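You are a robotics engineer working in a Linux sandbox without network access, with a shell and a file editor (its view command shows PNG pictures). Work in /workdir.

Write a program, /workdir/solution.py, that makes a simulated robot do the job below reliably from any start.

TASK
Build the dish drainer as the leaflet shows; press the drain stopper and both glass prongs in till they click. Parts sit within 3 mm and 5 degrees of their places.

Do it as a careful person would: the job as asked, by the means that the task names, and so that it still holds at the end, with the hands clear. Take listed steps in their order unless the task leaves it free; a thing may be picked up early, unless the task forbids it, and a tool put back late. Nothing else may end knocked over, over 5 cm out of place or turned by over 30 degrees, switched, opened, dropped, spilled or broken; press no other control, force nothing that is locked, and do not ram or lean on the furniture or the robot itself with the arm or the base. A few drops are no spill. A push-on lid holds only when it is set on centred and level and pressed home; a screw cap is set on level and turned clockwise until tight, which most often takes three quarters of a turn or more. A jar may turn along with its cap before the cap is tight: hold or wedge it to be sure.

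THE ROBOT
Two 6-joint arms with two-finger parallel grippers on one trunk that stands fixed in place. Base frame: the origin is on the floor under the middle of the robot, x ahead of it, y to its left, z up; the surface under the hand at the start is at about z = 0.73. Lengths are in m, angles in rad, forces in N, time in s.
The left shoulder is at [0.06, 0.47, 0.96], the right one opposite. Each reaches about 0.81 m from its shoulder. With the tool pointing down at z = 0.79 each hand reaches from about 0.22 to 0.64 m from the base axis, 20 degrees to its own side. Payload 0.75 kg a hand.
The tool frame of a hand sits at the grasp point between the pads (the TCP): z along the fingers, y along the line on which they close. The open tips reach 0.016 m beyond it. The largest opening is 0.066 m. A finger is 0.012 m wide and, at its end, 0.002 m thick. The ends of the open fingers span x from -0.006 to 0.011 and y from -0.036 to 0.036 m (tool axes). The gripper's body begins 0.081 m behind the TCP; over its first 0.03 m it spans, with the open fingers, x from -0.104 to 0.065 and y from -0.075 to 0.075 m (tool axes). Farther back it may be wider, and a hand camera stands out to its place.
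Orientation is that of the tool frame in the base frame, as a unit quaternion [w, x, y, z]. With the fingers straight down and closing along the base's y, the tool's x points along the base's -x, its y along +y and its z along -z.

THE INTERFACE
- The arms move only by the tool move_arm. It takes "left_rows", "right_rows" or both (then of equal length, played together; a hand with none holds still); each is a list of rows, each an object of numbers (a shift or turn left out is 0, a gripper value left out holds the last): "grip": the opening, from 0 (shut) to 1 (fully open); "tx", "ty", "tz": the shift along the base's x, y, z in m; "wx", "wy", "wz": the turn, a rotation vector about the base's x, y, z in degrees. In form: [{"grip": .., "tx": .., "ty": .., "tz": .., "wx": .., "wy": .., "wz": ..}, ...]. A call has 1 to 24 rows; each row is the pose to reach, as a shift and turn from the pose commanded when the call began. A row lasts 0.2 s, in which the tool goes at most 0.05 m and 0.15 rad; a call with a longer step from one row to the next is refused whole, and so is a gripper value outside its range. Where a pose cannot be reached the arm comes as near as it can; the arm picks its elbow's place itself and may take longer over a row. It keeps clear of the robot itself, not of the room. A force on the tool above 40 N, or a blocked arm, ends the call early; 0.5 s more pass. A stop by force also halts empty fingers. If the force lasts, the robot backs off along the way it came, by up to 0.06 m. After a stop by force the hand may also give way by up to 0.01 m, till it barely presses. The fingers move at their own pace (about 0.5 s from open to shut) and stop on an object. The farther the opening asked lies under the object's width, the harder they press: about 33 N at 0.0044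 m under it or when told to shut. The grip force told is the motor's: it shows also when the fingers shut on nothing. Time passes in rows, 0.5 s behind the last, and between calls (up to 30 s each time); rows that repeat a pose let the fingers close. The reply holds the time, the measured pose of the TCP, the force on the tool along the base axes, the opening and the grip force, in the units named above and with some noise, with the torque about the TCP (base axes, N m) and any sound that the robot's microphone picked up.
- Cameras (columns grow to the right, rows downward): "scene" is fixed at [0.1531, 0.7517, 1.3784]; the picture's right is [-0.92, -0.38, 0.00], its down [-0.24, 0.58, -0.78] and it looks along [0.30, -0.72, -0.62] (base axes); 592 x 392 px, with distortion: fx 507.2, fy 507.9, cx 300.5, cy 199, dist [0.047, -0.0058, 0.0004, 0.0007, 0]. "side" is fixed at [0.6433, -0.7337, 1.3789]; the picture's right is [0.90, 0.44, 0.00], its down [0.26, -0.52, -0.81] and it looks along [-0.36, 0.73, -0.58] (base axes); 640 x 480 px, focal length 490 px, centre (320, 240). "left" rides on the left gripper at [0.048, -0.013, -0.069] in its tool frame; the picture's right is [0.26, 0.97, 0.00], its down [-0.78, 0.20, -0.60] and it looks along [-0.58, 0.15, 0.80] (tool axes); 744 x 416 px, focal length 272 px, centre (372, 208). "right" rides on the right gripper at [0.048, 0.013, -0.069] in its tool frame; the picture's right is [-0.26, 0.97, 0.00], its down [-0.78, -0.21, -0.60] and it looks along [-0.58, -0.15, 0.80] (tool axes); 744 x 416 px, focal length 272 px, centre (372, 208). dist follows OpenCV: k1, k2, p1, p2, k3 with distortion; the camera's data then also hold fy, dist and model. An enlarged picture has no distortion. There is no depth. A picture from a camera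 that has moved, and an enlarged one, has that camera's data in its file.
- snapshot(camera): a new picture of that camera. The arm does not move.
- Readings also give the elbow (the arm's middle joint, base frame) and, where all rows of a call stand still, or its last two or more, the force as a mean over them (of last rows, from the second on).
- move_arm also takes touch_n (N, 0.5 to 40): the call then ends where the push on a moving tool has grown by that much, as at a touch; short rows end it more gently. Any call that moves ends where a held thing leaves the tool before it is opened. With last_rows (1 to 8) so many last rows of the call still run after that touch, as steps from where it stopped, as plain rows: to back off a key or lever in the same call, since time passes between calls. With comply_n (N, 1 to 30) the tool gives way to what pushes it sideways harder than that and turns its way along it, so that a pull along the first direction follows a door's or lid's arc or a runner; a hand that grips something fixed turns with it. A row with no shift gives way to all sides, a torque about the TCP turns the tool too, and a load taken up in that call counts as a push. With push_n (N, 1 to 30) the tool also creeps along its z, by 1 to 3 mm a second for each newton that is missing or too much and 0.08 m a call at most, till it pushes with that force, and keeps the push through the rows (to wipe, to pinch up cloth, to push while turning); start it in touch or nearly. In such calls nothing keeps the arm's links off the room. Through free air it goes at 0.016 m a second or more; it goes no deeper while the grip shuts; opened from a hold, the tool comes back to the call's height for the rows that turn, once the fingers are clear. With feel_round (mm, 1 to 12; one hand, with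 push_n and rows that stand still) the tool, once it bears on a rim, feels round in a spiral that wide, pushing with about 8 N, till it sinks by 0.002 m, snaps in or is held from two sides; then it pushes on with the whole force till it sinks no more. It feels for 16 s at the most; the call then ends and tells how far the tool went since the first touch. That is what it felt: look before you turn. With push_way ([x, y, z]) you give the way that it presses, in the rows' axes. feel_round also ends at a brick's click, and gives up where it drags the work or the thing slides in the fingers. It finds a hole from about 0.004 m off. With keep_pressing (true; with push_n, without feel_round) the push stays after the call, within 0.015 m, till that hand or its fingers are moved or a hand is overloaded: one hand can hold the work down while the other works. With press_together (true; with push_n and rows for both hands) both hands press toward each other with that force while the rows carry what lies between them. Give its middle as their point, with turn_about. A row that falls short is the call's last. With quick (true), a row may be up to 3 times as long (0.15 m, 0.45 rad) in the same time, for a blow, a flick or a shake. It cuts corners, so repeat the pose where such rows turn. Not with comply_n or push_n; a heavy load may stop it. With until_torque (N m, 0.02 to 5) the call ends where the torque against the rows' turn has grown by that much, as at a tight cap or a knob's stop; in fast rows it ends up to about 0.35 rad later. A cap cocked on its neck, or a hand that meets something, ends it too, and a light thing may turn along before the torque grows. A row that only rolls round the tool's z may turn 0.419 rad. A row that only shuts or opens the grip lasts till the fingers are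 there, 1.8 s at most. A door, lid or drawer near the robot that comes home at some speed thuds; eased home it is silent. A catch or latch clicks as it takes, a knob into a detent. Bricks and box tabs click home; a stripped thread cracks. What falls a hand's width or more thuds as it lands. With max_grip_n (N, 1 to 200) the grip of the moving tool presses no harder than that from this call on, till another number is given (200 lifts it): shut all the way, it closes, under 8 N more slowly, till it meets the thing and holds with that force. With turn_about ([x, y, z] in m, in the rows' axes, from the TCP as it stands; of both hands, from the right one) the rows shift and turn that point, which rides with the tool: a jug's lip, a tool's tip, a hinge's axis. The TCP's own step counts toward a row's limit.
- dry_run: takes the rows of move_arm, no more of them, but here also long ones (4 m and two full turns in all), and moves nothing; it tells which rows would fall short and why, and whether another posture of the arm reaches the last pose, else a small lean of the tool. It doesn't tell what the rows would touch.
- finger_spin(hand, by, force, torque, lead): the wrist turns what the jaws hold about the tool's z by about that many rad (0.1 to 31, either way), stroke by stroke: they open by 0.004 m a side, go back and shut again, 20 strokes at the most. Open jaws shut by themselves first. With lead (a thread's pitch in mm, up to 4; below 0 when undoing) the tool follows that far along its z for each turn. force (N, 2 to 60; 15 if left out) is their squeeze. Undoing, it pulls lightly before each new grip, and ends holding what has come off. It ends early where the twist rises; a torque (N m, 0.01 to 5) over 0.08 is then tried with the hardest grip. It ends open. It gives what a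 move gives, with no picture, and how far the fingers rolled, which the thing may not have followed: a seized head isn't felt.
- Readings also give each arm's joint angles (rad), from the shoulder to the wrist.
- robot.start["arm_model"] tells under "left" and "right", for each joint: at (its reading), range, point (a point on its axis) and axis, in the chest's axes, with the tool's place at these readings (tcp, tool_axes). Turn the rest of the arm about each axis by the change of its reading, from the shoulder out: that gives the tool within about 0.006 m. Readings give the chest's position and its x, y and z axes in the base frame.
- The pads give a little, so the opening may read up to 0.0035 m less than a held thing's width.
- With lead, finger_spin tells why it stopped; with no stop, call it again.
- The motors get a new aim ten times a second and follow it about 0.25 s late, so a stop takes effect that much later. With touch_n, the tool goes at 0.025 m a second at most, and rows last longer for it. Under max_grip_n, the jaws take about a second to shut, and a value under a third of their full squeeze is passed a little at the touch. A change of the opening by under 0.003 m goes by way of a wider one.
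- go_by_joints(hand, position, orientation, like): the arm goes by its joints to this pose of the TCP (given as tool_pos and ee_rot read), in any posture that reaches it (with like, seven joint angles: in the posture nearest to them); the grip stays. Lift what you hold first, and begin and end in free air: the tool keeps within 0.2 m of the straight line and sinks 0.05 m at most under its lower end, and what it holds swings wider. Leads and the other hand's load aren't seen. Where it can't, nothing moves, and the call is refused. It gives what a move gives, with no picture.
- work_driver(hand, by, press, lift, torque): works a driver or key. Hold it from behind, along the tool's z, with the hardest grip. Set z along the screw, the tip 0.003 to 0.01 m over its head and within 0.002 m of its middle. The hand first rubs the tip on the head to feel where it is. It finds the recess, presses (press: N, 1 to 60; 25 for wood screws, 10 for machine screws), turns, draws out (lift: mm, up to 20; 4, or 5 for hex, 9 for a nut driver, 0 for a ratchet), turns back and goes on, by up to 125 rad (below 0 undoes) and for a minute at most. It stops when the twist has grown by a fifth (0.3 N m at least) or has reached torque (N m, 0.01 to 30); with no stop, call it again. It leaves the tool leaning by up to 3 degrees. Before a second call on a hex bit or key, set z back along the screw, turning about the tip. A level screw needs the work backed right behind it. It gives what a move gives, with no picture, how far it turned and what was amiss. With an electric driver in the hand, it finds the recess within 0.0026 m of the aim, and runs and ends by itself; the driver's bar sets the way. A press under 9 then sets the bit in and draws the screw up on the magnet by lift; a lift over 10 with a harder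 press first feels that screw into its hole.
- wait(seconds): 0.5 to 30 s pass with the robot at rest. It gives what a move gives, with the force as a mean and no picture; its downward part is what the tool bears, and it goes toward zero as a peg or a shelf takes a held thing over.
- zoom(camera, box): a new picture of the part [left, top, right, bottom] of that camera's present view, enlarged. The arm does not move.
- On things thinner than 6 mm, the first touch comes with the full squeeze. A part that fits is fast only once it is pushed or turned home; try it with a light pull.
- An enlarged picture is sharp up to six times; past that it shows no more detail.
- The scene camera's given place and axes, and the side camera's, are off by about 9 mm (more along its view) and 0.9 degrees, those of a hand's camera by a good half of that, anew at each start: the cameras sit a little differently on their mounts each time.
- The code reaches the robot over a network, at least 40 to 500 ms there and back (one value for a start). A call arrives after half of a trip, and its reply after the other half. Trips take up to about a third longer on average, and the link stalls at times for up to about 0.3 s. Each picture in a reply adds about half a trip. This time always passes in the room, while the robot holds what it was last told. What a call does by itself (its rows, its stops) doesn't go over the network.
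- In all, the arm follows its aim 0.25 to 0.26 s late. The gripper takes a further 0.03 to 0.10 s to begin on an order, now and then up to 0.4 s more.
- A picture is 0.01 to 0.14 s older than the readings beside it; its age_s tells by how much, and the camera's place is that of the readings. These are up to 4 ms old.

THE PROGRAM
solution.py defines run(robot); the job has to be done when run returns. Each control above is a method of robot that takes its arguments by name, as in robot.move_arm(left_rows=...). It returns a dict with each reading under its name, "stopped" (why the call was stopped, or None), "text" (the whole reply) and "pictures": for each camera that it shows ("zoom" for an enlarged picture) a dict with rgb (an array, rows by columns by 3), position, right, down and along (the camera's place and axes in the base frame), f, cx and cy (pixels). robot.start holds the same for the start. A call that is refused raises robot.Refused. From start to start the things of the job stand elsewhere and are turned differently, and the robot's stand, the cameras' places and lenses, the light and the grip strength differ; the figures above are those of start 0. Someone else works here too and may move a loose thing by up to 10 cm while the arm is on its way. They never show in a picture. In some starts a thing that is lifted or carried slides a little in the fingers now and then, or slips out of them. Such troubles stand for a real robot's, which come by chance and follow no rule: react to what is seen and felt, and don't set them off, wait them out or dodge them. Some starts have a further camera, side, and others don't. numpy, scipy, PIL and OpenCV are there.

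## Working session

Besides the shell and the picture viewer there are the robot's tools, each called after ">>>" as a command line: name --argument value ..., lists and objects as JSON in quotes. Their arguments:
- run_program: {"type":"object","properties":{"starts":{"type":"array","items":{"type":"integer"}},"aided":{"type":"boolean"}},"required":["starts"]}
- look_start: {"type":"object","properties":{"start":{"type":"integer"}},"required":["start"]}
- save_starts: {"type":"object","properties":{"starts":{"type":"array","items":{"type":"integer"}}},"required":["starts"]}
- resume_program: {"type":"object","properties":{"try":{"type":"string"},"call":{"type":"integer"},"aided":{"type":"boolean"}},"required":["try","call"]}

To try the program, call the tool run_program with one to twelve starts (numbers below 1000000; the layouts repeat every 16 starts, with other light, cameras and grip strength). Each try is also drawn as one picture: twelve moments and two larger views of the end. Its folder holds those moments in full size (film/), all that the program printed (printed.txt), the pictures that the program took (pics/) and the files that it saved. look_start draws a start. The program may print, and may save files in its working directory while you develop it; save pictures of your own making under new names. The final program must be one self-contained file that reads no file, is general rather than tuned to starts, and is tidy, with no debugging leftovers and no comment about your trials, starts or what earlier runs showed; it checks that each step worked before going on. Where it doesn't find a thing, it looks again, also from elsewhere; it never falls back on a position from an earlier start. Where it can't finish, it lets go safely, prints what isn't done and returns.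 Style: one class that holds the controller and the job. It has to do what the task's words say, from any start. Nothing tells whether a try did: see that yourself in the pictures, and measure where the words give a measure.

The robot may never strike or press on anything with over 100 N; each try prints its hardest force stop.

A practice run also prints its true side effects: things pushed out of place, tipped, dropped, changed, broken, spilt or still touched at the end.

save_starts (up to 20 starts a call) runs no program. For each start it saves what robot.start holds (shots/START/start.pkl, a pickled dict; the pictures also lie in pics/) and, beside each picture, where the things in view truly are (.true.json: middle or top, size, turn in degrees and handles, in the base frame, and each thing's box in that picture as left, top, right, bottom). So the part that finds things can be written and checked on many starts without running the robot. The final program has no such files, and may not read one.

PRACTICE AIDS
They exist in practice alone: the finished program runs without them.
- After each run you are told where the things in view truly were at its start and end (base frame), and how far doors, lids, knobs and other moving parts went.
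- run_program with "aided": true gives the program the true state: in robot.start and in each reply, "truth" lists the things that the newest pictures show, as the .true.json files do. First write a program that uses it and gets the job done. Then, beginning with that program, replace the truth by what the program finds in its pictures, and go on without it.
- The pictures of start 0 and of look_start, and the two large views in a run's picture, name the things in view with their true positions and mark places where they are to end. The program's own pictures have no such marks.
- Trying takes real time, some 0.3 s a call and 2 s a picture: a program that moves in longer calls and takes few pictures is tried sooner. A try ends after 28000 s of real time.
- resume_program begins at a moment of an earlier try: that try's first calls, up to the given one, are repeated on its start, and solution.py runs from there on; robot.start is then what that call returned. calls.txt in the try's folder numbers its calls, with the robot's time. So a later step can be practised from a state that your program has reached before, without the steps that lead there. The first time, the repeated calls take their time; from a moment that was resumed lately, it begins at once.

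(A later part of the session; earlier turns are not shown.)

```bash
cd /workdir; cat src/a_geo.py
```

```text
"""Builds the dish drainer: stopper, two rails, five hoops, cup, divider, two prongs.

Every part has a small mesh model. The models' edges are fitted to the pictures of the hand
cameras, and one Kalman filter tracks the parts together with the errors of the arms and the
camera mounts. One hand carries a part while the other looks on from the side. The base is slid
over the table where a seat lies out of reach.
"""
from contextlib import suppress
from itertools import product
from types import SimpleNamespace as Record

import cv2
import numpy as np
from scipy.optimize import linear_sum_assignment
from scipy.spatial.distance import cdist
from scipy.spatial.transform import Rotation

MM = 1e-3
DEG = np.pi / 180
TABLE = 0.73


# ---------------------------------------------------------------- rigid motions

def rot(vector):
    return cv2.Rodrigues(np.array(vector, float))[0]


def rotvec(R):
    return Rotation.from_matrix(R).as_rotvec()


def frame(p=(0, 0, 0), R=None):
    T = np.eye(4)
    T[:3, 3] = p
    if R is not None:
        T[:3, :3] = R
    return T


def flat(x=0.0, y=0.0, z=0.0, yaw=0.0):
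    return frame((x, y, z), rot((0, 0, yaw)))


def inverse(T):
    return frame(-T[:3, :3].T @ T[:3, 3], T[:3, :3].T)


def carry(T, points):
    """Points (n, 3) under one pose or under a stack of poses."""
    return np.asarray(points) @ np.swapaxes(T[..., :3, :3], -1, -2) + T[..., None, :3, 3]


def raised(T, height):
    T = T.copy()
    T[..., 2, 3] += height
    return T


def gap(A, B):
    """Shift and turn, in base axes, that take pose A to pose B."""
    return np.r_[B[:3, 3] - A[:3, 3], rotvec(B[:3, :3] @ A[:3, :3].T)]


def apart(poses, T):
    """How unlike T each of a stack of poses is, as a length."""
    return np.linalg.norm((poses - T) * [0.07, 0.07, 0.07, 1], axis=(-2, -1))


def moved(T, step):
    return frame(T[:3, 3] + step[:3], rot(step[3:]) @ T[:3, :3])


def adjoint(T):
    """Takes a small motion in T's axes to the same motion about the base origin."""
    R = T[:3, :3]
    return np.block([[R, np.cross(T[:3, 3], R.T).T], [np.zeros((3, 3)), R]])


def norm(v):
    return np.linalg.norm(v, axis=-1)


def attitude(heading, tilt, lean=0.0):
    """Tool axes, from degrees: fingers down, tilted toward the heading, leant to the side."""
    return (rot((0, 0, heading * DEG)) @ rot((lean * DEG, 0, 0)) @ rot((0, -tilt * DEG, 0))
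            @ np.diag([-1.0, 1, -1]))


# ---------------------------------------------------------------- the arm

UPPER_ARM = np.array([0.0595, 0, 0.3])
FOREARM = 0.3
HAND = 0.1998
OPENING = 0.066
PAD = np.array([3, 0, 9]) * MM
STANDOFF = frame((0, 0, -0.08))
REACH = 0.592
# How far each joint trails its command through friction, and how far it yields to a torque of 1 N m.
FRICTION_LAG = np.array([1.8, 20, 5, 2, 3, 2.5]) * 1e-3
SOFTNESS = 1 / np.array([45, 130, 130, 45, 37, 10])
TABLE_BOX = flat(0.6, 0, TABLE - 0.5), np.array([2, 2, 0.5])
TRUNK_BOX = flat(0, 0, 0.6), np.array([0.18, 0.7, 0.225])


def forward(shoulder, q):
    """Tool pose, joint axes and joint places; every roll counts about its link's +z."""
    links = ((0, 0, 0), UPPER_ARM, (0, 0, FOREARM), (0, 0, 0), (0, 0, 0), (0, 0, HAND))
    R, p, axes, places = np.eye(3), shoulder, [], []
    for angle, axis, link in zip(q, np.eye(3)[[2, 1, 1, 2, 1, 2]], links):
        axes.append(R @ axis)
        places.append(p)
        R = R @ rot(axis * angle)
        p = p + R @ link
    return frame(p, R), np.array(axes), np.array(places)


def wrist_of(T):
    return T[..., :3, 3] - HAND * T[..., :3, 2]


def drawn_in(shoulder, T, span):
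    """A tool pose shifted level toward the shoulder till the wrist is within a span of it."""
    w = wrist_of(T) - shoulder
    radius = np.sqrt(max(span ** 2 - w[2] ** 2, 0.01))
    return frame(w * [1, 1, 0] * min(radius / norm(w[:2]) - 1, 0)) @ T


def joints_for(shoulder, T):
    """Elbow-up joint angles for one tool pose or a stack of them."""
    w = wrist_of(T) - shoulder
    upper, crook = norm(UPPER_ARM), np.arctan2(UPPER_ARM[0], UPPER_ARM[2])
    bend = np.arccos(np.clip((norm(w) ** 2 - upper ** 2 - FOREARM ** 2) / (2 * upper * FOREARM), -1, 1))
    waist = np.arctan2(w[..., 1], w[..., 0])
    lift = (np.arctan2(norm(w[..., :2]), w[..., 2])
            - np.arctan2(FOREARM * np.sin(bend), upper + FOREARM * np.cos(bend)))
    forearm = Rotation.from_euler('ZY', np.c_[waist.ravel(), (lift + bend).ravel()])
    R = forearm.inv().as_matrix().reshape(waist.shape + (3, 3)) @ T[..., :3, :3]
    return np.stack([waist, lift - crook, bend + crook, np.arctan2(R[..., 1, 2], R[..., 0, 2]),
                     np.arccos(np.clip(R[..., 2, 2], -1, 1)), np.arctan2(R[..., 2, 1], -R[..., 2, 0])], -1)


def jacobian(shoulder, q, point):
    _, axes, places = forward(shoulder, q)
    return np.c_[np.cross(axes, point - places), axes].T


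def strain(shoulder, T):
    """A cost for tool poses that passes 1 near the ends of the arm's reach and of its joints' ranges."""
    q = np.abs(joints_for(shoulder, T))
    span = norm(wrist_of(T) - shoulder)
    excess = [(span - 0.55) / 0.035, (0.26 - span) / 0.06, (q[..., 3] - 1.2) / 0.8, (0.75 - q[..., 4]) / 0.35,
              (q[..., 4] - 1.85) / 0.22, (q[..., 5] - 2.0) / 0.7]
    return sum(np.maximum(e, 0) ** 4 for e in excess) + 0.05 * q[..., 5]


def hand_balls(opening, side):
    """Balls (x, y, z, radius) in tool axes that cover the fingers, the gripper and its camera."""
    finger = [(0, 1, 14.5, 1.5), (7, 1, 14.5, 1.5), (-2, 4, 5, 3), (8, 4, 5, 3), (-5, 8, -8, 6), (8, 8, -8, 6),
              (-9, 12, -25, 9), (8, 12, -25, 9), (-13, 16, -47, 12), (16, 16, -47, 12), (-10, 18, -70, 13),
              (8, 18, -70, 13)]
    fingers = np.array([(x, s * y, z, r) for x, y, z, r in finger for s in (-1, 1)])
    body = [(x, y, -98, 19) for x in (-12, 12) for y in (-58, -29, 0, 29, 58)]
    body += [(x, y, -90, 9) for x in (-22, 22) for y in (-66, 66)]
    body += [(52, -15 * side, -73, 17), (-84, 0, -114, 35), (-45, 0, -130, 24)]
    body += [(0, 0, z, 36) for z in (-140, -170, -200)]
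    travel = np.vstack([np.sign(fingers) * [0, 0.5, 0, 0], np.zeros((len(body), 4))])
    return np.vstack([fingers, body]) * MM + np.multiply.outer(opening, travel)


def grip_balls(holds, side):
    """For each of some holds, balls that cover the open hand and its finger tips on their way to shut."""
    tips = [hand_balls(opening, side)[:, :12] for opening in (holds.width, (holds.width + holds.opening) / 2)]
    return np.concatenate([hand_balls(holds.opening, side), *tips], 1)


def tightness(room, margin):
    """A cost that rises from 0 at the margin to 4 where there is no room."""
    return 4 * np.maximum(1 - room / margin, 0) ** 2


def box_distance(points, box):
    T, half = box
    d = np.abs((points - T[:3, 3]) @ T[:3, :3]) - half
    return norm(np.maximum(d, 0)) + np.minimum(d.max(-1), 0)


# ---------------------------------------------------------------- part models, in mm

# Red, green, blue, and whether the brightness depends too much on the light to be relied on.
PAINT = dict(table=(175, 175, 180, 0), tray=(92, 100, 112, 0), floor=(76, 83, 93, 0), hole=(22, 20, 20, 0),
             wood=(165, 130, 85, 0), green=(90, 155, 62, 0), orange=(200, 100, 42, 0), white=(205, 207, 202, 1),
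             rim=(205, 207, 202, 1), inner=(120, 122, 117, 0), steel=(170, 170, 170, 1), finger=(0, 0, 0, 0))


def skin(rings, paints, at=(0, 0, 0)):
    """Triangles between successive rings. A paint marked '~' gives no edges worth fitting."""
    count, n = rings.shape[:2]
    i, j = np.meshgrid(np.arange(count - 1), np.arange(n), indexing='ij')
    a, b = i * n + j, i * n + (j + 1) % n
    faces = np.stack([a, b, b + n, a, b + n, a + n], -1).reshape(-1, 3)
    paints = [paints] * (count - 1) if isinstance(paints, str) else paints
    return rings.reshape(-1, 3) + at, faces, np.repeat(paints, 2 * n)


def lathe(profile, paints, at=(0, 0, 0), half=None, n=6):
    """Sweeps a profile of (radius, z) round an axis or a rectangle; a radius of None closes it."""
    if half is None:
        angle = np.arange(4 * n) * np.pi / 2 / n
        core, out = 0, np.c_[np.cos(angle), np.sin(angle)]
    else:
        corners = np.array([[1, 1], [-1, 1], [-1, -1], [1, -1]])
        angle = (np.arange(4)[:, None] + np.linspace(0, 1, n + 1)).ravel() * np.pi / 2
        core, out = np.repeat(corners * half, n + 1, 0), np.c_[np.cos(angle), np.sin(angle)] if n else corners
    rings = [np.c_[0 * out if r is None else core + r * out, np.full(len(out), z)] for r, z in profile]
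    return skin(np.array(rings, float), paints, at)


def block(half_x, half_y, bottom, top, paints, at=(0, 0, 0)):
    return lathe([(None, bottom), (0, bottom), (0, top), (None, top)], paints, at, (half_x, half_y), 0)


def turned(piece, vector, at):
    return piece[0] @ rot(vector).T + at, piece[1], piece[2]


def slab(half_x, half_y, half_z, corner, edge, height):
    """A green block with rounded corners in its x-z outline and rounded edges at its y faces."""
    end = [(corner - edge * (1 - np.cos(a)), half_y - edge * (1 - np.sin(a))) for a in np.radians([0, 30, 60, 88])]
    end.append((None, half_y))
    piece = lathe([(r, -z) for r, z in end[::-1]] + end, 'green', half=(half_x - corner, half_z - corner), n=3)
    return turned(piece, (np.pi / 2, 0, 0), (0, 0, height))


def bead(outer, inner, top, r):
    """Profile of a wall's rounded top."""
    angles = np.radians([0, 30, 60, 90])
    return ([(outer - r + r * np.cos(a), top - r + r * np.sin(a)) for a in angles]
            + [(inner + r - r * np.sin(a), top - r + r * np.cos(a)) for a in angles])


def mesh(pieces):
    starts = np.cumsum([0] + [len(p[0]) for p in pieces])
    V = np.vstack([p[0] for p in pieces]) * MM
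    F = np.vstack([p[1] + s for p, s in zip(pieces, starts)])
    N = np.cross(V[F[:, 1]] - V[F[:, 0]], V[F[:, 2]] - V[F[:, 0]])
    real = norm(N) > 1e-12
    F, N, marked = F[real], N[real] / norm(N[real])[:, None], np.concatenate([p[2] for p in pieces])[real]
    paint = np.char.lstrip(marked, '~')
    sides = {}
    for face, corners in enumerate(F.tolist()):
        for a, b in zip(corners, corners[1:] + corners[:1]):
            sides.setdefault((min(a, b), max(a, b)), []).append(face)
    edges, pairs = map(np.array, zip(*[(e, f) for e, f in sides.items() if len(f) == 2]))
    fold = (N[pairs[:, 0]] * N[pairs[:, 1]]).sum(1)
    colour = np.array([PAINT[p] for p in paint], float)
    sharp = (fold < 0.78) | (colour[pairs[:, 0]] != colour[pairs[:, 1]]).any(1)
    keep = (sharp | (fold < 0.9999)) & (paint == marked)[pairs].all(1)
    return Record(V=V, F=F, N=N, paint=paint, colour=colour,
                  edges=edges[keep], pairs=pairs[keep], sharp=sharp[keep],
                  middle=(V.max(0) + V.min(0)) / 2, half=(V.max(0) - V.min(0)) / 2,
                  corners=np.array(list(product(*zip(V.min(0), V.max(0))))))


def outline_of(model, paint, count=240):
    """Points spread along a model's edges, taken from the middle of those that have a certain paint."""
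    A, D = model.V[model.edges[:, 0]], np.diff(model.V[model.edges], axis=1)[:, 0]
    length = np.r_[0, np.cumsum(norm(D))]
    s = (np.arange(count) + 0.5) * length[-1] / count
    k = np.searchsorted(length, s) - 1
    points, painted = A[k] + ((s - length[k]) / norm(D[k]))[:, None] * D[k], model.paint[model.pairs[k, 0]] == paint
    middle = points[painted].mean(0)
    return Record(points=points - middle, middle=middle, painted=painted, directions=D[k], sharp=model.sharp[k],
                  normals=model.N[model.pairs[k].T])


DRAIN = (110, -74)
RAILS = [(-46, -55), (-46, 55)]
CUP = (113, 44)
SOCKETS = [(85, -34), (135, -34)]
HOOP_HOLES = [-64, -32, 0, 32, 64]
HOOP_TOP = (0, 0, 95 * MM)
# Heights of the middles and half sizes of boxes that cover a hoop.
HOOP_BOXES = [(95, (6, 28, 7)), (93, (3, 48, 5)), (45, (3, 58, 45))]


def base_mesh():
    pieces = [lathe([(None, 0), (11, 0)] + bead(11, 8, 20, 1.3) + [(8, 8), (None, 8)],
                    ['~tray'] + ['tray'] * 4 + ['~tray'] * 5 + ['~floor'], half=(148.5, 93.5), n=4)]
    for (x, y), end in product(RAILS, (-86, 86)):
        pieces.append(lathe([(None, 8), (3, 8), (3, 20.5), (1.5, 22), (None, 22)], 'tray', (x + end, y, 0), n=4))
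    for place, outer, inner, top in [(s, 8.9, 4.2, 24) for s in SOCKETS] + [(DRAIN, 12.45, 8.3, 17)]:
        profile = [(None, 8), (outer, 8), (outer, top), (inner + 1, top), (inner, top - 0.7), (inner, 8.1), (None, 8.1)]
        pieces.append(lathe(profile, ['tray'] * 4 + ['hole', '~hole'], (*place, 0)))
    for quarter in range(4):
        d, length = ((28.8, 20), (42.8, 16))[quarter % 2]
        cut = [(d, 8), (d + 4, 8), (d + 4, 18.5), (d + 1.6, 18.5), (d, 16.3)]
        core = [np.mean(cut, 0)] * 5
        rings = [[(x, y, z) for x, z in c] for c, y in ((core, length), (cut, length), (cut, -length), (core, -length))]
        pieces.append(turned(skin(np.array(rings), 'tray'), (0, 0, quarter * np.pi / 2), (*CUP, 0)))
    return mesh(pieces)


def rail_mesh():
    holes = [lathe([(3.61, 22.02), (3.6, 22.02), (None, 22.02)], ['wood', 'hole'], (x, 0, 0), n=4)
             for x in [-86, 86] + HOOP_HOLES]
    return mesh([block(98, 12, 0, 22, 'wood')] + holes)


def hoop_mesh():
    leg = [(55, 0, 0, 0), (55, 0, 0, 1.8), (55, 1.5, 0, 3), (55, 40, 0, 3)]
    leg += [(37 + 18 * np.cos(a), 77 + 18 * np.sin(a), a, 3) for a in np.linspace(0, np.pi / 2, 6)]
    wire = leg + [(-y, z, np.pi - a, r) for y, z, a, r in leg[::-1]]
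    u = np.arange(12) * np.pi / 6
    rings = [np.c_[r * np.cos(u), y + r * np.sin(u) * np.cos(a), z + r * np.sin(u) * np.sin(a)] for y, z, a, r in wire]
    return mesh([skin(np.array(rings), 'steel'), slab(6, 28, 7, 2.5, 2.5, 95)])


def cup_mesh():
    pieces = [lathe([(None, 0), (6, 0)] + bead(6, 3.5, 90, 0.8) + [(3.5, 3), (None, 3)],
                    ['white'] * 2 + ['rim'] * 6 + ['inner', 'inner', '~inner'], half=(22, 36), n=4)]
    pieces += [block(3, 1.5, 3, 85, ['~inner', 'inner', 'white'], (x, y, 0)) for x in (-22.5, 22.5) for y in (-4, 4)]
    return mesh(pieces)


def prong_mesh():
    profile = [(None, 0), (3, 0), (4, 1), (4, 14), (7, 14), (7, 99), (8, 99), (8, 110), (4, 114), (None, 114)]
    return mesh([lathe(profile, ['white'] * 5 + ['green'] * 4)])


def stopper_mesh():
    profile = [(None, 0), (7, 0), (8, 1), (8, 7), (12.5, 7), (12.5, 10.2), (7, 10.2), (7, 25), (5, 27), (None, 27)]
    return mesh([lathe(profile, 'orange')])


def finger_mesh(opening):
    # Sections along a finger: z, front edge, back edge, thickness. The fingers toe in by 6 degrees.
    cuts = [(16, 8.6, -1.5, 1.25), (-11.8, 14.1, -11.4, 10.8), (-29.8, 17.75, -17.95, 16.7), (-40.8, 20.1, -22, 19.6),
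            (-45.8, 27.3, -23.9, 18.6), (-51.8, 27.5, -26, 19), (-58.8, 25, -26, 19), (-80, 20, -22, 19)]
    rings = []
    for z, front, back, thick in cuts:
        y = opening / MM / 2 + 0.1025 * max(14.2 - z, 0)
        rings.append([(front, y, z), (back, y, z), (back, y + thick, z), (front, y + thick, z)])
    rings = np.array([[np.mean(rings[0], 0)] * 4] + rings + [[np.mean(rings[-1], 0)] * 4])
    paints = ['finger'] * 5 + ['~finger'] * 4
    return mesh([skin(rings, paints), skin(rings[:, ::-1] * [1, -1, 1], paints)])


def all_meshes():
    bars = [block(98, 12, 6, 44, 'wood', (0, y, 0)) for y in (-55, 55)]
    cheeks = [block(32, 2.5, 10, 40, 'wood', (0, y, 0)) for y in (-5, 5)]
    return {'base': base_mesh(), 'stopper': stopper_mesh(), 'rail': rail_mesh(), 'hoop': hoop_mesh(),
            'cup': cup_mesh(), 'divider': mesh([slab(24.5, 2, 52.5, 8, 0.8, 52.5)]), 'prong': prong_mesh(),
            'hoop holder': mesh([block(100, 70, 0, 6, 'wood')] + bars),
            'divider rack': mesh([block(35, 22, 0, 10, 'wood')] + cheeks),
            'prong holder': mesh([block(50, 25, 0, 20, 'wood')])}


# ---------------------------------------------------------------- the kit

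# What each holder carries, where, and how deep (mm).
STOCK = {'hoop holder': [('hoop', (38 * k, 0, 8), 36) for k in range(-2, 3)],
         'divider rack': [('divider', (0, 0, 10), 30)],
         'prong holder': [('prong', (x, 0, 6), 14) for x in (-26, 26)]}

# The leaflet's order: part, its place on the base, depth of its fit (mm).
STEPS = ([('stopper', (*DRAIN, 10), 7)] + [('rail', (*p, 8), 14) for p in RAILS]
         + [('hoop', (RAILS[0][0] + x, 0, 8), 22) for x in HOOP_HOLES]
         + [('cup', (*CUP, 8), 10.5), ('divider', (*CUP, 11), 84)] + [('prong', (*p, 10), 14) for p in SOCKETS])
# The round parts, which are also those that click.
ROUND = ('stopper', 'prong')
# The paint by which a part that has fallen over is spotted.
TELLTALE = {'stopper': 'orange', 'rail': 'wood', 'hoop': 'green', 'divider': 'green', 'prong': 'green'}

# Ways to hold each part, the best first: height of the pads, their largest shift along the part,
# width between them, opening on approach (all mm), heading and largest tilt (degrees).
HOLDS = {'stopper': [(20.5, 0, 14, 36, 0, 15), (22, 0, 14, 36, 0, 40)],
         'rail': [(14, 60, 24, 38, 0, 35)],
         'hoop': [(98.5, 19, 12, 24, 90, 70)],
         'cup': [(78, 24, 56, 66, 90, 45)],
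         'divider': [(99, 12, 4, 24, 0, 50), (96, 0, 49, 64, 90, 20)],
         'prong': [(104.5, 0, 16, 34, 0, 45)]}
# The same for taking a part from its side, with the hand's turn from upright (tilt, lean) and how far
# the pads stay short of the part's middle. These serve to pick a part up or pass it on, not to fit it.
SIDE_HOLDS = {'stopper': [(20, 0, 14, 30, 0, 45, 90, 0, 2), (7, 0, 25, 40, 0, 45, 110, 0, 2)],
              'rail': [(11, 60, 22, 38, 0, 30, 0, 90, 3)],
              'hoop': [(95, 19, 14, 30, 90, 45, 0, 90, 3)],
              'divider': [(45, 0, 49, 64, 90, 30, 90, 0, 6)],
              'prong': [(60, 0, 14, 30, 0, 45, 90, 0, 3)]}

# Poses of a part's middle at which it may change hands.
MEETINGS = np.array([frame((0.36, 0, 0.99), Rotation.from_euler('ZYX', angles, degrees=True).as_matrix())
                     for angles in product(range(0, 360, 15), range(-90, 91, 30), range(-90, 91, 45))])

# Rounds of places to look over the table from: x, y to the hand's own side, heading, tilt.
LOOKOUTS = [[(0.32, 0.2, 10, -20), (0.38, 0.26, 10, -10), (0.44, 0.2, 10, 0)],
            [(0.52, 0.3, -20, 0), (0.5, 0.42, 30, -5), (0.33, 0.38, -20, -20)]]


def hold_rows(model, rank, height, farthest, width, opening, heading, most, side_tilt=0, side_lean=0, short=0):
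    """For each hold of one sort: tool pose in the part's axes, width, opening, cost, and if it serves for fitting."""
    upright = not (side_tilt or side_lean)
    shifts = np.unique(np.linspace(-farthest, farthest, 5 if upright else 3))
    for shift, tilt, side in product(shifts, range(-most, most + 1, 5 if upright else 15), [1] if upright else [-1, 1]):
        pads = np.array([0, 0, height]) + shift * attitude(heading, 0)[:, 0]
        tool = frame(pads * MM, attitude(heading, tilt + side * side_tilt, side * side_lean))
        # A part that is held off its middle swings this far if the grip gives.
        swing = np.arctan2(abs(shift), abs(height - model.middle[2] / MM))
        cost = 0.25 * (tilt / min(most, 55)) ** 2 + 0.4 * swing + 0.22 * rank + (not upright)
        yield tool @ frame(-PAD - [0, 0, short * MM]), width * MM, opening * MM, cost, upright


def all_holds(kind, model):
    """A part's holds, the spins that leave it the same, and the leans with which a hold may be taken."""
    rows = [row for sorts in (HOLDS[kind], SIDE_HOLDS.get(kind, [])) for rank, sort in enumerate(sorts)
            for row in hold_rows(model, rank, *sort)]
    tools, width, opening, cost, upright = map(np.array, zip(*rows))
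    angles = np.array([0, -12, 12, -21, 21, -30, 30] if kind == 'rail' else [0])
    pads = frame((0, 0, HOLDS[kind][0][0] * MM))
    return Record(tools=tools, width=width, opening=opening, cost=cost, upright=upright,
                  spins=np.array([flat(yaw=a * DEG) for a in range(0, 360, 30 if kind in ROUND else 180)]),
                  leans=np.array([pads @ frame((0, 0, 0.14 * MM * abs(a)), rot((a * DEG, 0, 0))) @ inverse(pads)
                                  for a in angles]),
                  lean_cost=np.abs(angles) / 18, passes=None)


def new_seat(kind, parent, rel, depth):
    return Record(kind=kind, parent=parent, rel=rel, depth=depth, lift=0.1 if kind == 'hoop' else depth + 0.03,
                  part=None, slides=0, fills=0)


def seats_on(parent, listed):
    return [new_seat(kind, parent, frame(np.array(place) * MM), depth * MM) for kind, place, depth in listed]
```

```bash
cd /workdir; cat src/e_plan.py
```

```text
    # ------------------------------------------------------------ planning

    def waiting(self):
        return [seat for seat in self.seats if not seat.part]

    def fitted(self, kind):
        return [seat.part for seat in self.seats if seat.kind == kind and seat.part]

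    def seat_pose(self, seat):
        """Where a seat is; those of the hoops and the divider go by the rails and the cup."""
        T = self.pose(seat.parent) @ seat.rel
        bearers = self.fitted({'hoop': 'rail', 'divider': 'cup'}.get(seat.kind)) if seat.parent is self.base else []
        if len(bearers) == 2:
            a, b = (carry(self.pose(rail), [(seat.rel - rail.rel)[:3, 3] * [1, 0, 0]])[0] for rail in bearers)
            return flat(*(a + b)[:2] / 2, T[2, 3], np.arctan2(a[0] - b[0], b[1] - a[1]))
        return self.pose(bearers[0]) @ inverse(bearers[0].rel) @ seat.rel if bearers else T

    def offset(self, part, seat):
        """How far a part's lower end is off the line of a seat, and how high over it."""
        rel = inverse(self.seat_pose(seat)) @ self.pose(part)
        swing = 0 if part.kind in ROUND else abs(rel[1, 0]) * part.mesh.half[:2].max()
        return norm(rel[:2, 3]) + swing, rel[2, 3]

    def engaged(self, part, seat):
        aside, height = self.offset(part, seat)
        return aside < 0.012 and height < seat.depth + 5 * MM and self.pose(part)[2, 2] > 0.95

    def entered(self, part, seat):
        aside, height = self.offset(part, seat)
        return aside < 4.5 * MM and height < seat.depth - 4 * MM

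    def supply(self, kind):
        """The loose parts of a kind; one that is in a hand or half in a seat goes before the others."""
        loose = [part for part in self.located() if part.kind == kind and not part.seat]
        held = [part for part in loose if part.parent.kind == 'arm']
        begun = [part for part in loose for seat in self.seats
                 if seat.kind == kind and not seat.part and self.engaged(part, seat)]
        return held or begun[:1] or loose

    def room_costs(self, arm, holds, poses, boxes, part_box):
        """The cost of crowding for tool poses, given as a row for each hold."""
        balls = grip_balls(holds, arm.side)[:, None]
        body = balls[0, 0][balls[0, 0, :, 2] < -0.072]
        return (self.crowding(poses, balls, boxes, 3 * MM + 0.6 * balls[..., 3])
                + self.crowding(poses, body, [self.box(self.base), part_box], 0.015))

    def mistrust(self, arm, poses):
        """A cost for tool poses like those at which the arm has failed."""
        return sum(1.5 * np.exp(-(apart(poses, failed) / 0.025) ** 2) for failed in arm.failed)

    def effort(self, arm, holds, poses, lift):
        """The cost of reaching tool poses, given as a row for each hold, and of lifting from them."""
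        reach = np.maximum(strain(arm.shoulder, poses), strain(arm.shoulder, raised(poses, lift)))
        return holds.cost[:, None] + reach + self.mistrust(arm, poses)

    def pick_costs(self, arm, part):
        """The costs of taking a loose part, by hold, lean and spin."""
        holds = self.holds[part.kind]
        poses = self.pose(part) @ (holds.leans[:, None] @ holds.spins).reshape(-1, 4, 4) @ holds.tools[:, None]
        cost = self.effort(arm, holds, poses, 0.05) + 10 * (poses[..., 2, 2] > -0.5)
        boxes = self.obstacles(but=(part, self.base)) + [self.trunk_for(arm, poses.reshape(-1, 4, 4)[cost.argmin()])]
        cost += self.room_costs(arm, holds, poses, boxes, self.box(part)) if cost.min() < 30 else 1e4
        return cost.reshape(len(cost), len(holds.leans), -1) + holds.lean_cost[:, None]

    def put_costs(self, arm, holds, seat, shifts=((0, 0, 0),)):
        """The costs of setting a part into a seat, by shift of the seat, hold and spin."""
        T, model = self.seat_pose(seat), self.meshes[seat.kind]
        poses = T @ holds.spins @ holds.tools[:, None]
        room = self.room_costs(arm, holds, poses, self.obstacles(but=[self.base] + self.supply(seat.kind)),
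                               (T @ frame(model.middle), model.half)) + 1e4 * ~holds.upright[:, None]
        return np.array([room + self.effort(arm, holds, frame(shift) @ poses, seat.lift) for shift in shifts])

    def present_hold(self, arm):
        """The hold that a hand has on its part, in the form of a table of holds."""
        holds, tool = self.holds[arm.held.kind], inverse(self.in_hand(arm))
        nearest = [apart(holds.tools, tool).argmin()]
        return Record(tools=tool[None], spins=holds.spins, nearest=nearest[0], opening=holds.opening[nearest],
                      width=holds.width[nearest], cost=holds.cost[nearest], upright=holds.upright[nearest])

    def plan_for(self, arm, seat):
        """The cheapest way to set a part into a seat with the hold that the hand has on it."""
        hold = self.present_hold(arm)
        costs = self.put_costs(arm, hold, seat)
        return Record(arm=arm, part=arm.held, seat=seat, spin=hold.spins[costs.argmin()], cost=costs.min())

    def pass_costs(self, giver, given, kind):
        """By the giver's and the taker's hold: the cost of a change of hands, the taker's spin and the meeting."""
        holds, meetings = self.holds[kind], MEETINGS @ frame(-self.meshes[kind].middle)

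        def hand(arm, table, spins):
            tools = (spins @ table.tools[:, None]).reshape(-1, 4, 4)
            poses, balls = meetings @ tools[:, None], grip_balls(table, arm.side).repeat(len(spins), 0)
            upturn = 5 * np.maximum(poses[..., 2, 2] + 0.2, 0) + 0.2 * (1 - meetings[:, 2, 2])
            return strain(arm.shoulder, poses) + upturn, carry(tools, balls[..., :3]), balls[0, :, 3]

        spins = len(holds.spins)
        giving, own, radii = hand(giver, given, holds.spins[:1])
        taking, far, _ = hand(self.other(giver), holds, holds.spins)
        both = (radii[:, None] + radii)[:, None]
        costs, places = np.zeros((len(own), len(far))), np.zeros((len(own), len(far)), int)
        for k, centres in enumerate(own):
            room = cdist(centres, far.reshape(-1, 3)).reshape(len(radii), len(far), -1) - both
            total = giving[k] + taking
            costs[k] = total.min(1) + tightness((room / (3 * MM + 0.5 * both)).min((0, 2)), 1)
            places[k] = total.argmin(1)
        costs, places = costs.reshape(len(own), -1, spins), places.reshape(len(own), -1, spins)
        spin = costs.argmin(2)
        return (0.3 + given.cost[:, None] + holds.cost + costs.min(2), spin,
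                meetings[np.take_along_axis(places, spin[..., None], 2)[..., 0]])

    def with_passes(self, kind, costs):
        """Costs by hand and hold, lowered wherever a change of hands or two come cheaper."""
        holds = self.holds[kind]
        if holds.passes is None:
            holds.passes = self.pass_costs(self.arms[0], holds, kind)[0]
        for _ in range(2):
            costs = np.minimum(costs, [(holds.passes + costs[1]).min(1), (holds.passes.T + costs[0]).min(1)])
        return costs

    def costs_ahead(self, seat, shift=(0, 0, 0)):
        """By hand and hold, the cost of getting a held part into a seat."""
        holds = self.holds[seat.kind]
        return self.with_passes(seat.kind, [self.put_costs(arm, holds, seat, [shift])[0].min(1) for arm in self.arms])

    def fetch_costs(self, kind):
        """By hand and hold, the cost of getting hold of a part of a kind."""
        costs = np.full((2, len(self.holds[kind].tools)), 1e4)
        for part, (k, arm) in product(self.supply(kind), enumerate(self.arms)):
            if part is arm.held:
                costs[k, self.present_hold(arm).nearest] = 0
            elif part.parent.kind != 'arm':
                costs[k] = np.minimum(costs[k], self.pick_costs(arm, part).min((1, 2)))
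        return self.with_passes(kind, costs)

    def seat_costs(self, seats, shifts=((0, 0, 0),)):
        """The costs of filling seats, by shift of the base and seat."""
        fetch = {kind: self.fetch_costs(kind) for kind in {seat.kind for seat in seats}}
        return np.min([[(self.put_costs(arm, self.holds[seat.kind], seat, shifts).min(2) + fetch[seat.kind][k]).min(1)
                        for seat in seats] for k, arm in enumerate(self.arms)], 0).T

    def best_pick(self, seat, shift=(0, 0, 0)):
        """The part, the hand and the hold to begin with for a seat, leaving suitable parts for the seats like it."""
        parts, holds = self.supply(seat.kind), self.holds[seat.kind]
        seats = ([seat] + [s for s in self.waiting() if s.kind == seat.kind and s is not seat])[:len(parts)]
        ahead = np.array([self.costs_ahead(s, shift) for s in seats])
        picks = np.array([[self.pick_costs(arm, part) for arm in self.arms] for part in parts])
        picks[picks > picks.min((1, 2, 3, 4), keepdims=True) + 2] = np.inf
        total = picks + ahead[:, None, :, :, None, None]
        least = total.min((2, 3, 4, 5))
        least[1:] = 0.8 * np.minimum(least[1:], 5)
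        choice = linear_sum_assignment(least)[1][0]
        hand, hold, lean, spin = np.unravel_index(total[0, choice].argmin(), picks.shape[1:])
        return Record(arm=self.arms[hand], part=parts[choice], hold=hold, spin=holds.spins[spin],
                      tool=holds.leans[lean] @ holds.spins[spin] @ holds.tools[hold])

    def base_ways(self, but=()):
        """Shifts of the base that are free of the other things, each with the corner of its way."""
        T, half = self.box(self.base)
        others = [t for t in self.located() if t.parent is self.table and not any(t is b for b in [self.base, *but])]
        outline = np.array(list(product(np.linspace(-1, 1, 13), np.linspace(-1, 1, 7), [0])))
        points = np.reshape([carry(self.box(t)[0], outline * t.mesh.half) for t in others], (-1, 3))
        points[:, 2] = T[2, 3]
        margin = np.minimum(box_distance(points, (T, half)) - MM, 0.012)
        home = self.first_place[:3, 3] - self.pose(self.base)[:3, 3]
        ways = []
        for dx, dy in product(np.arange(-0.1, 0.001, 0.0125), np.arange(-0.15, 0.151, 0.015)):
            shift = (home + [dx, dy, 0]) * [1, 1, 0]
            for corner in (shift / 2, shift * [1, 0, 0], shift * [0, 1, 0]):
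                stops = np.vstack([np.linspace(0, corner, 6), np.linspace(corner, shift, 6)])
                if norm(shift) > 0.02 and (box_distance(points - stops[:, None], (T, half)) > margin).all():
                    ways.append((corner, shift))
                    break
        return ways

    def rim_hold(self, stops):
        """The cheapest pinch on the base's rim for sliding it by the given shifts: cost, arm and tool pose."""
        spots = ([(x, y, 0) for x in (-100, -50, 0, 50, 100) for y in (-103, 103)]
                 + [(x, y, 90) for x in (-158, 158) for y in (-60, 0, 60)])
        choices = [(x, y, h + turn, tilt) for (x, y, h), turn, tilt in product(spots, (0, 180), (-25, 0, 25))]
        tools = np.array([frame(np.array([x, y, 17]) * MM, attitude(h, t)) @ frame(-PAD) for x, y, h, t in choices])
        base, family, options = self.pose(self.base), self.family(self.base), []
        own = [self.box(t) for t in family[1:]] + [TABLE_BOX]
        lever = np.abs(np.cross((base @ tools)[:, :3, 3] - base[:3, 3], stops[-1] / norm(stops[-1]))[:, 2])
        holds = Record(cost=6 * lever + np.abs(choices)[:, 3] / 80)
        poses = np.array([frame(stop) for stop in [np.zeros(3), *stops]]) @ base @ tools[:, None]
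        for arm in self.free_arms():
            balls = hand_balls(self.RIM_OPENING, arm.side)
            margin = 3 * MM + 0.6 * balls[:, 3]
            cost = self.effort(arm, holds, poses, 0) + self.crowding(poses, balls, self.obstacles(family), margin)
            cost = cost.max(1) + self.crowding(poses[:, 0], balls, own, margin)
            options.append((cost.min(), arm, tools[cost.argmin()]))
        return min(options, key=lambda option: option[0])

    def best_slide(self, seat):
        """A slide of the base that eases this seat or the later ones, or None. The seat's part may be in its way."""
        free, parts = [(None, np.zeros(3))] + self.base_ways(), self.supply(seat.kind)
        ways = free + (self.base_ways(but=parts) if len(parts) == 1 and parts[0].parent is self.table else [])
        shifts, blocked = np.array([shift for _, shift in ways]), np.arange(len(ways)) >= len(free)
        later = [s for s in self.waiting() if s is not seat and (s.kind == seat.kind or len(self.fitted('rail')) == 2)]
        costs = self.seat_costs([seat] + later, shifts)
        total = costs[:, 0] + 0.5 * np.minimum(costs[:, 1:], 4).sum(1) + 2 * norm(shifts) + 0.5 * blocked
        for k in np.argsort(total)[:15]:
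            if total[k] < total[0] - 0.4:
                cost, arm, tool = self.rim_hold(ways[k])
                if cost < 3:
                    return Record(arm=arm, tool=tool, stops=ways[k], blocked=blocked[k])
        return None
```

```bash
cd /workdir; cat src/d_move.py
```

```text
    # ------------------------------------------------------------ moving

    def joints_to(self, arm, T):
        """The joint readings at which the tool truly has the pose T, or comes nearest to it."""
        q = joints_for(arm.shoulder, T)
        for _ in range(3):
            read = T @ inverse(self.tool_chain(arm, q)[0]) @ forward(arm.shoulder, q)[0]
            q = joints_for(arm.shoulder, drawn_in(arm.shoulder, read, REACH))
        return q

    def play(self, arm, commands, opening):
        """Plays up to 24 joint commands as rows. Returns what went amiss, and raises where a held part is gone."""
        grip = {} if opening is None else {'grip': float(np.clip(opening / OPENING, 0, 1))}
        origin = forward(arm.shoulder, arm.command)[0]
        steps = [gap(origin, forward(arm.shoulder, q)[0]) / [1, 1, 1, DEG, DEG, DEG] for q in commands]
        rows = [dict(zip(('tx', 'ty', 'tz', 'wx', 'wy', 'wz'), step.tolist()), **grip) for step in steps]
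        try:
            reply = self.robot.move_arm(**{arm.name + '_rows': rows})
        except self.robot.Refused as refusal:
            return str(refusal)
        self.take_readings(reply)
        arm.command = commands[-1]
        trouble = reply['stopped'] or next((key for key in reply if 'out of reach' in key), '')
        if trouble:
            arm.command, arm.lead = arm.q, np.zeros(6)
        for hand in self.arms:
            if hand.held and (hand.opening < MM or 'left the tool' in trouble and hand is arm):
                kind = hand.held.kind
                self.lose(hand.held)
                raise RuntimeError('the %s slipped out of the fingers' % kind)
        return trouble

    def send(self, arm, commands, opening):
        """Plays any number of joint commands, with more rows where they lie far apart. Raises where they fall short."""
        dense = [arm.command]
        for q in commands:
            step = gap(forward(arm.shoulder, dense[-1])[0], forward(arm.shoulder, q)[0])
            dense.extend(np.linspace(dense[-1], q, 2 + int(max(norm(step[:3]) / 0.045, norm(step[3:]) / 0.14)))[1:])
        for first in range(1, len(dense), 24):
            trouble = self.play(arm, dense[first:first + 24], opening)
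            if trouble:
                raise RuntimeError(trouble)

    def follow(self, arm, waypoints, pace=0.035, opening=None, push=None):
        """Moves through joint waypoints at a pace per row, leading each joint by its friction.

        With push, the hand may touch something, and ends up pressing down with about that many newtons.
        """
        Q = np.array([arm.q, *waypoints])
        poses = [forward(arm.shoulder, q)[0] for q in Q]
        steps = np.array([gap(a, b) for a, b in zip(poses, poses[1:])])
        lengths = np.max([norm(steps[:, :3]), 0.28 * norm(steps[:, 3:]), 0.15 * np.abs(np.diff(Q, axis=0)).max(1)], 0)
        clock = np.r_[0, np.cumsum(lengths / pace + 1e-9)]
        ticks = np.linspace(0, clock[-1], 2 + int(clock[-1]))
        path = np.array([np.interp(ticks, clock, joint) for joint in Q.T]).T
        commands = []
        for q, change in zip(path, np.diff(path, axis=0, append=path[-1:])):
            arm.lead = np.clip(arm.lead + 10 * change, -FRICTION_LAG, FRICTION_LAG)
            commands.append(q + arm.lead)
        if push:
            point = self.pose(arm.held or arm)[:3, 3]
            commands = list(commands - push * SOFTNESS * jacobian(arm.shoulder, arm.q, point)[2])
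        far = int(lengths.sum() > 0.02)
        self.send(arm, commands + commands[-1:] * far, opening)
        if push is None:
            arm.command = arm.command + (1 if far else 0.6) * (arm.q + arm.lead - arm.command)

    def straight(self, arm, start, goal):
        step = gap(start, goal)
        shares = np.linspace(0, 1, 2 + int(norm(step[:3]) / 0.012))[1:]
        return [self.joints_to(arm, moved(start, share * step)) for share in shares]

    def line(self, arm, goal, pace=0.02, opening=None, push=None):
        self.follow(arm, self.straight(arm, self.pose(arm), goal), pace, opening, push)

    def steer(self, arm, goal, slack=0.8 * DEG, push=None):
        """A small, exact move. Shoulder and elbow stick, so they are not reversed for a slight tilt."""
        step = self.joints_to(arm, goal) - arm.q
        J = jacobian(arm.shoulder, arm.q, self.pose(arm.held or arm)[:3, 3])
        weights, wanted, free = np.array([1, 1, 0.3, 0.03, 0.03, 0.1]), J @ step, np.ones(6)
        for joint in (2, 1):
            if step[joint] * arm.lead[joint] <= 0:
                fewer = free * (np.arange(6) != joint)
                trial = np.linalg.lstsq(weights[:, None] * J * fewer, weights * wanted, rcond=1e-9)[0]
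                miss = J @ trial - wanted
                if norm(miss[3:]) < slack and abs(miss[2]) < 1.5 * MM:
                    step, free = trial, fewer
        self.follow(arm, [arm.q + step], 0.006, push=push)

    def relax(self, arm):
        """Takes all load off the joints, so that the hand stays put when it lets go."""
        arm.lead = np.zeros(6)
        self.play(arm, np.linspace(arm.command, arm.q, 3)[1:], None)

    def set_grip(self, arm, opening):
        """Works the fingers, once more if a stop may have halted them."""
        if self.play(arm, [arm.command], opening):
            self.play(arm, [arm.command], opening)

    # ------------------------------------------------------------ keeping clear

    def balls(self, arm, q):
        """Balls in the base frame that cover an arm's hand, its forearm and what it holds."""
        T, _, places = forward(arm.shoulder, q)
        hand = self.carried_balls(arm)
        return np.vstack([np.c_[carry(T, hand[:, :3]), hand[:, 3]],
                          np.c_[np.linspace(places[2], places[3], 7), np.full(7, 0.045)]])

    def carried_balls(self, arm):
        balls = hand_balls(arm.opening, arm.side)
        if arm.held:
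            corners = carry(self.in_hand(arm), arm.held.mesh.corners)
            balls = np.vstack([balls, np.c_[corners, np.full(8, 3 * MM)]])
        return balls

    def in_hand(self, arm):
        return inverse(self.pose(arm)) @ self.pose(arm.held)

    def solids(self, thing):
        """Boxes that cover a thing."""
        if thing.kind != 'hoop':
            return [self.box(thing)]
        return [(self.pose(thing) @ frame((0, 0, height * MM)), np.array(half) * MM) for height, half in HOOP_BOXES]

    def obstacles(self, but=()):
        standing = [t for t in self.located() if t.parent.kind != 'arm' and not any(t is b for b in but)]
        return self.fixtures + [box for thing in standing for box in self.solids(thing)]

    def trunk_for(self, arm, T):
        """The robot keeps its commands clear of its trunk: the box that this amounts to for a tool near T."""
        q = self.joints_to(arm, T)
        command = forward(arm.shoulder, q + FRICTION_LAG)[0]
        return self.tool_chain(arm, q)[0] @ inverse(command) @ TRUNK_BOX[0], TRUNK_BOX[1]

    def crowding(self, poses, balls, boxes, margin):
        """A cost for tool poses at which the hand's balls come near to boxes."""
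        centres = carry(poses, balls[..., :3])
        room = np.min([box_distance(centres, box) for box in boxes], 0) - balls[..., 3]
        return tightness(room, margin).max(-1)

    def elbow_room(self, arm, waypoints):
        """The least distance to the other arm on a way."""
        far = self.balls(self.other(arm), self.other(arm).q)
        near = np.vstack([self.balls(arm, q) for q in waypoints])
        return (norm(near[:, None, :3] - far[:, :3]) - near[:, 3:] - far[:, 3]).min()

    def route(self, arm, goal, descend=True):
        """Joint waypoints to a pose, or to a place over it. Long ways lead over the top of everything."""
        start, balls, boxes = self.pose(arm), self.carried_balls(arm), self.obstacles()
        levels = [0.15, 0.2, 0.29] + [0, 0.1] * bool(norm((goal - start)[:2, 3]) < 0.1)
        options = []
        for level in TABLE + np.array(levels):
            up, over = (raised(T, max(level - (carry(T, balls[:, :3])[:, 2] - balls[:, 3]).min(), 0))
                        for T in (start, goal))
            up, over = (drawn_in(arm.shoulder, high, max(0.565, norm(wrist_of(low) - arm.shoulder)))
                        for high, low in ((up, start), (over, goal)))
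            across = np.linspace(self.joints_to(arm, up), self.joints_to(arm, over), 16)
            poses = np.array([self.tool_chain(arm, q)[0] for q in across])
            options.append((self.crowding(poses, balls, boxes, 0.03).max() + 0.5 * level, level, up, over, across))
        _, _, up, over, across = min(options, key=lambda option: option[:2])
        return self.straight(arm, start, up) + list(across[1:]) + self.straight(arm, over, goal if descend else over)

    def travel(self, arm, goal, opening=None, descend=True):
        if self.elbow_room(arm, self.route(arm, goal, descend)) < 0.04:
            self.park(self.other(arm))
        self.follow(arm, self.route(arm, goal, descend), 0.028 if arm.held else 0.04, opening)

    def approach(self, arm, *poses):
        """Brings the open hand to just short of the first of some poses, with the other arm clear of them all."""
        if self.elbow_room(arm, [self.joints_to(arm, T) for T in poses]) < 0.05:
            self.park(self.other(arm))
        self.travel(arm, poses[0] @ STANDOFF, OPENING)

    def way_out(self, arm):
        return self.route(arm, frame((0.36, 0.42 * arm.side, 1.03), attitude(0, 0)))

    def back_away(self, arm):
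        """Takes a short step away from the other arm."""
        start, balls = self.pose(arm), self.carried_balls(arm)
        poses = np.array([frame(0.05 * np.divide(d, norm(d))) @ start
                          for d in product((-1, 0, 1), (-1, 0, 1), (0, 1)) if any(d)])
        room = [self.elbow_room(arm, [self.joints_to(arm, T)]) for T in poses]
        cost = self.crowding(np.array([poses, (poses + start) / 2]), balls, self.obstacles(), 0.02).sum(0)
        self.line(arm, poses[np.argmin(cost + 0.1 * strain(arm.shoulder, poses) - 20 * np.array(room))])

    def park(self, arm):
        """Takes an arm out to its own side. Where the arms hem each other in, the freer one goes first."""
        def room(arm):
            return self.elbow_room(arm, self.way_out(arm))

        other = self.other(arm)
        if room(arm) < 0.06 and not other.held and (arm.held or room(other) > room(arm)):
            self.park(other)
        for _ in range(5):
            if arm.held or room(arm) > 0.06:
                break
            self.back_away(arm)
        if room(arm) < 0.015:
            raise RuntimeError('the arms are in the way of each other')
        self.follow(arm, self.way_out(arm))

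    def go_to_any(self, arm, poses):
        """Takes the open hand to the first of some poses that it can get to past the other arm, if there is one."""
        for T in poses:
            way = self.route(arm, T)
            if self.elbow_room(arm, way) > 0.03:
                if norm(way[-1] - arm.q) > 0.08:
                    self.follow(arm, way, 0.04, OPENING)
                return True
        return False

    def watch(self, arm, points, distance, tilt, avoid=(), unlike=()):
        """Brings a free hand to where its camera has a clear sight of the points.

        It keeps away from the other arm and from that arm's postures in avoid, and from the poses in unlike.
        """
        sight = np.array([-0.37, 0.14 * arm.side, 0.92])
        distances = (0.17, 0.2, 0.24, 0.28, 0.33, 0.4, 0.5)
        choices = np.array(list(product(range(0, 360, 15), range(-30, 50, 15), distances)))
        poses = np.array([frame(points.mean(0), attitude(h, t)) @ frame(-d * sight - arm.camera.rel[:3, 3])
                          for h, t, d in choices])
        cost = strain(arm.shoulder, poses) + np.abs(choices[:, 1] - tilt) / 50 + 8 * np.abs(choices[:, 2] - distance)
        poses, cost = poses[cost < 6], cost[cost < 6]
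        if not len(poses):
            return False
        balls, other = hand_balls(OPENING, arm.side), self.other(arm)
        far = np.vstack([self.balls(other, q) for q in [other.q, *avoid]])
        cost += self.crowding(poses, balls, self.obstacles(), 0.05) ** 2
        eyes = (poses @ arm.camera.rel)[:, None, :3, 3]
        rays = points + np.linspace(0.06, 0.9, 22)[:, None, None, None] * (eyes - points)
        for thing in self.located():
            if thing.parent.kind != 'arm' and box_distance(points, self.box(thing)).min() > 0:
                hidden = (box_distance(rays, self.box(thing)) < 4 * MM).any(0).mean(1)
                cost += hidden * (0.5 if thing.kind == 'hoop' else 2)
        for k in np.argsort(cost)[:150]:
            room = (norm(carry(poses[k], balls[:, :3])[:, None] - far[:, :3]) - balls[:, 3:] - far[:, 3]).min()
            blocked = (norm(rays[:, k, :, None] - far[:, :3]) < far[:, 3]).any((0, 2)).mean()
            cost[k] += 10 * max(1 - room / 0.07, 0) ** 2 + 2 * blocked - 100
        for T in unlike:
            cost += 1.5 * np.exp(-(norm(((poses - T) @ arm.camera.rel)[:, :3, 3]) / 0.08) ** 2)
        best = poses[np.argsort(cost)[:12]]
        if self.go_to_any(arm, best):
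            return True
        self.park(arm)
        return self.go_to_any(arm, best)
```

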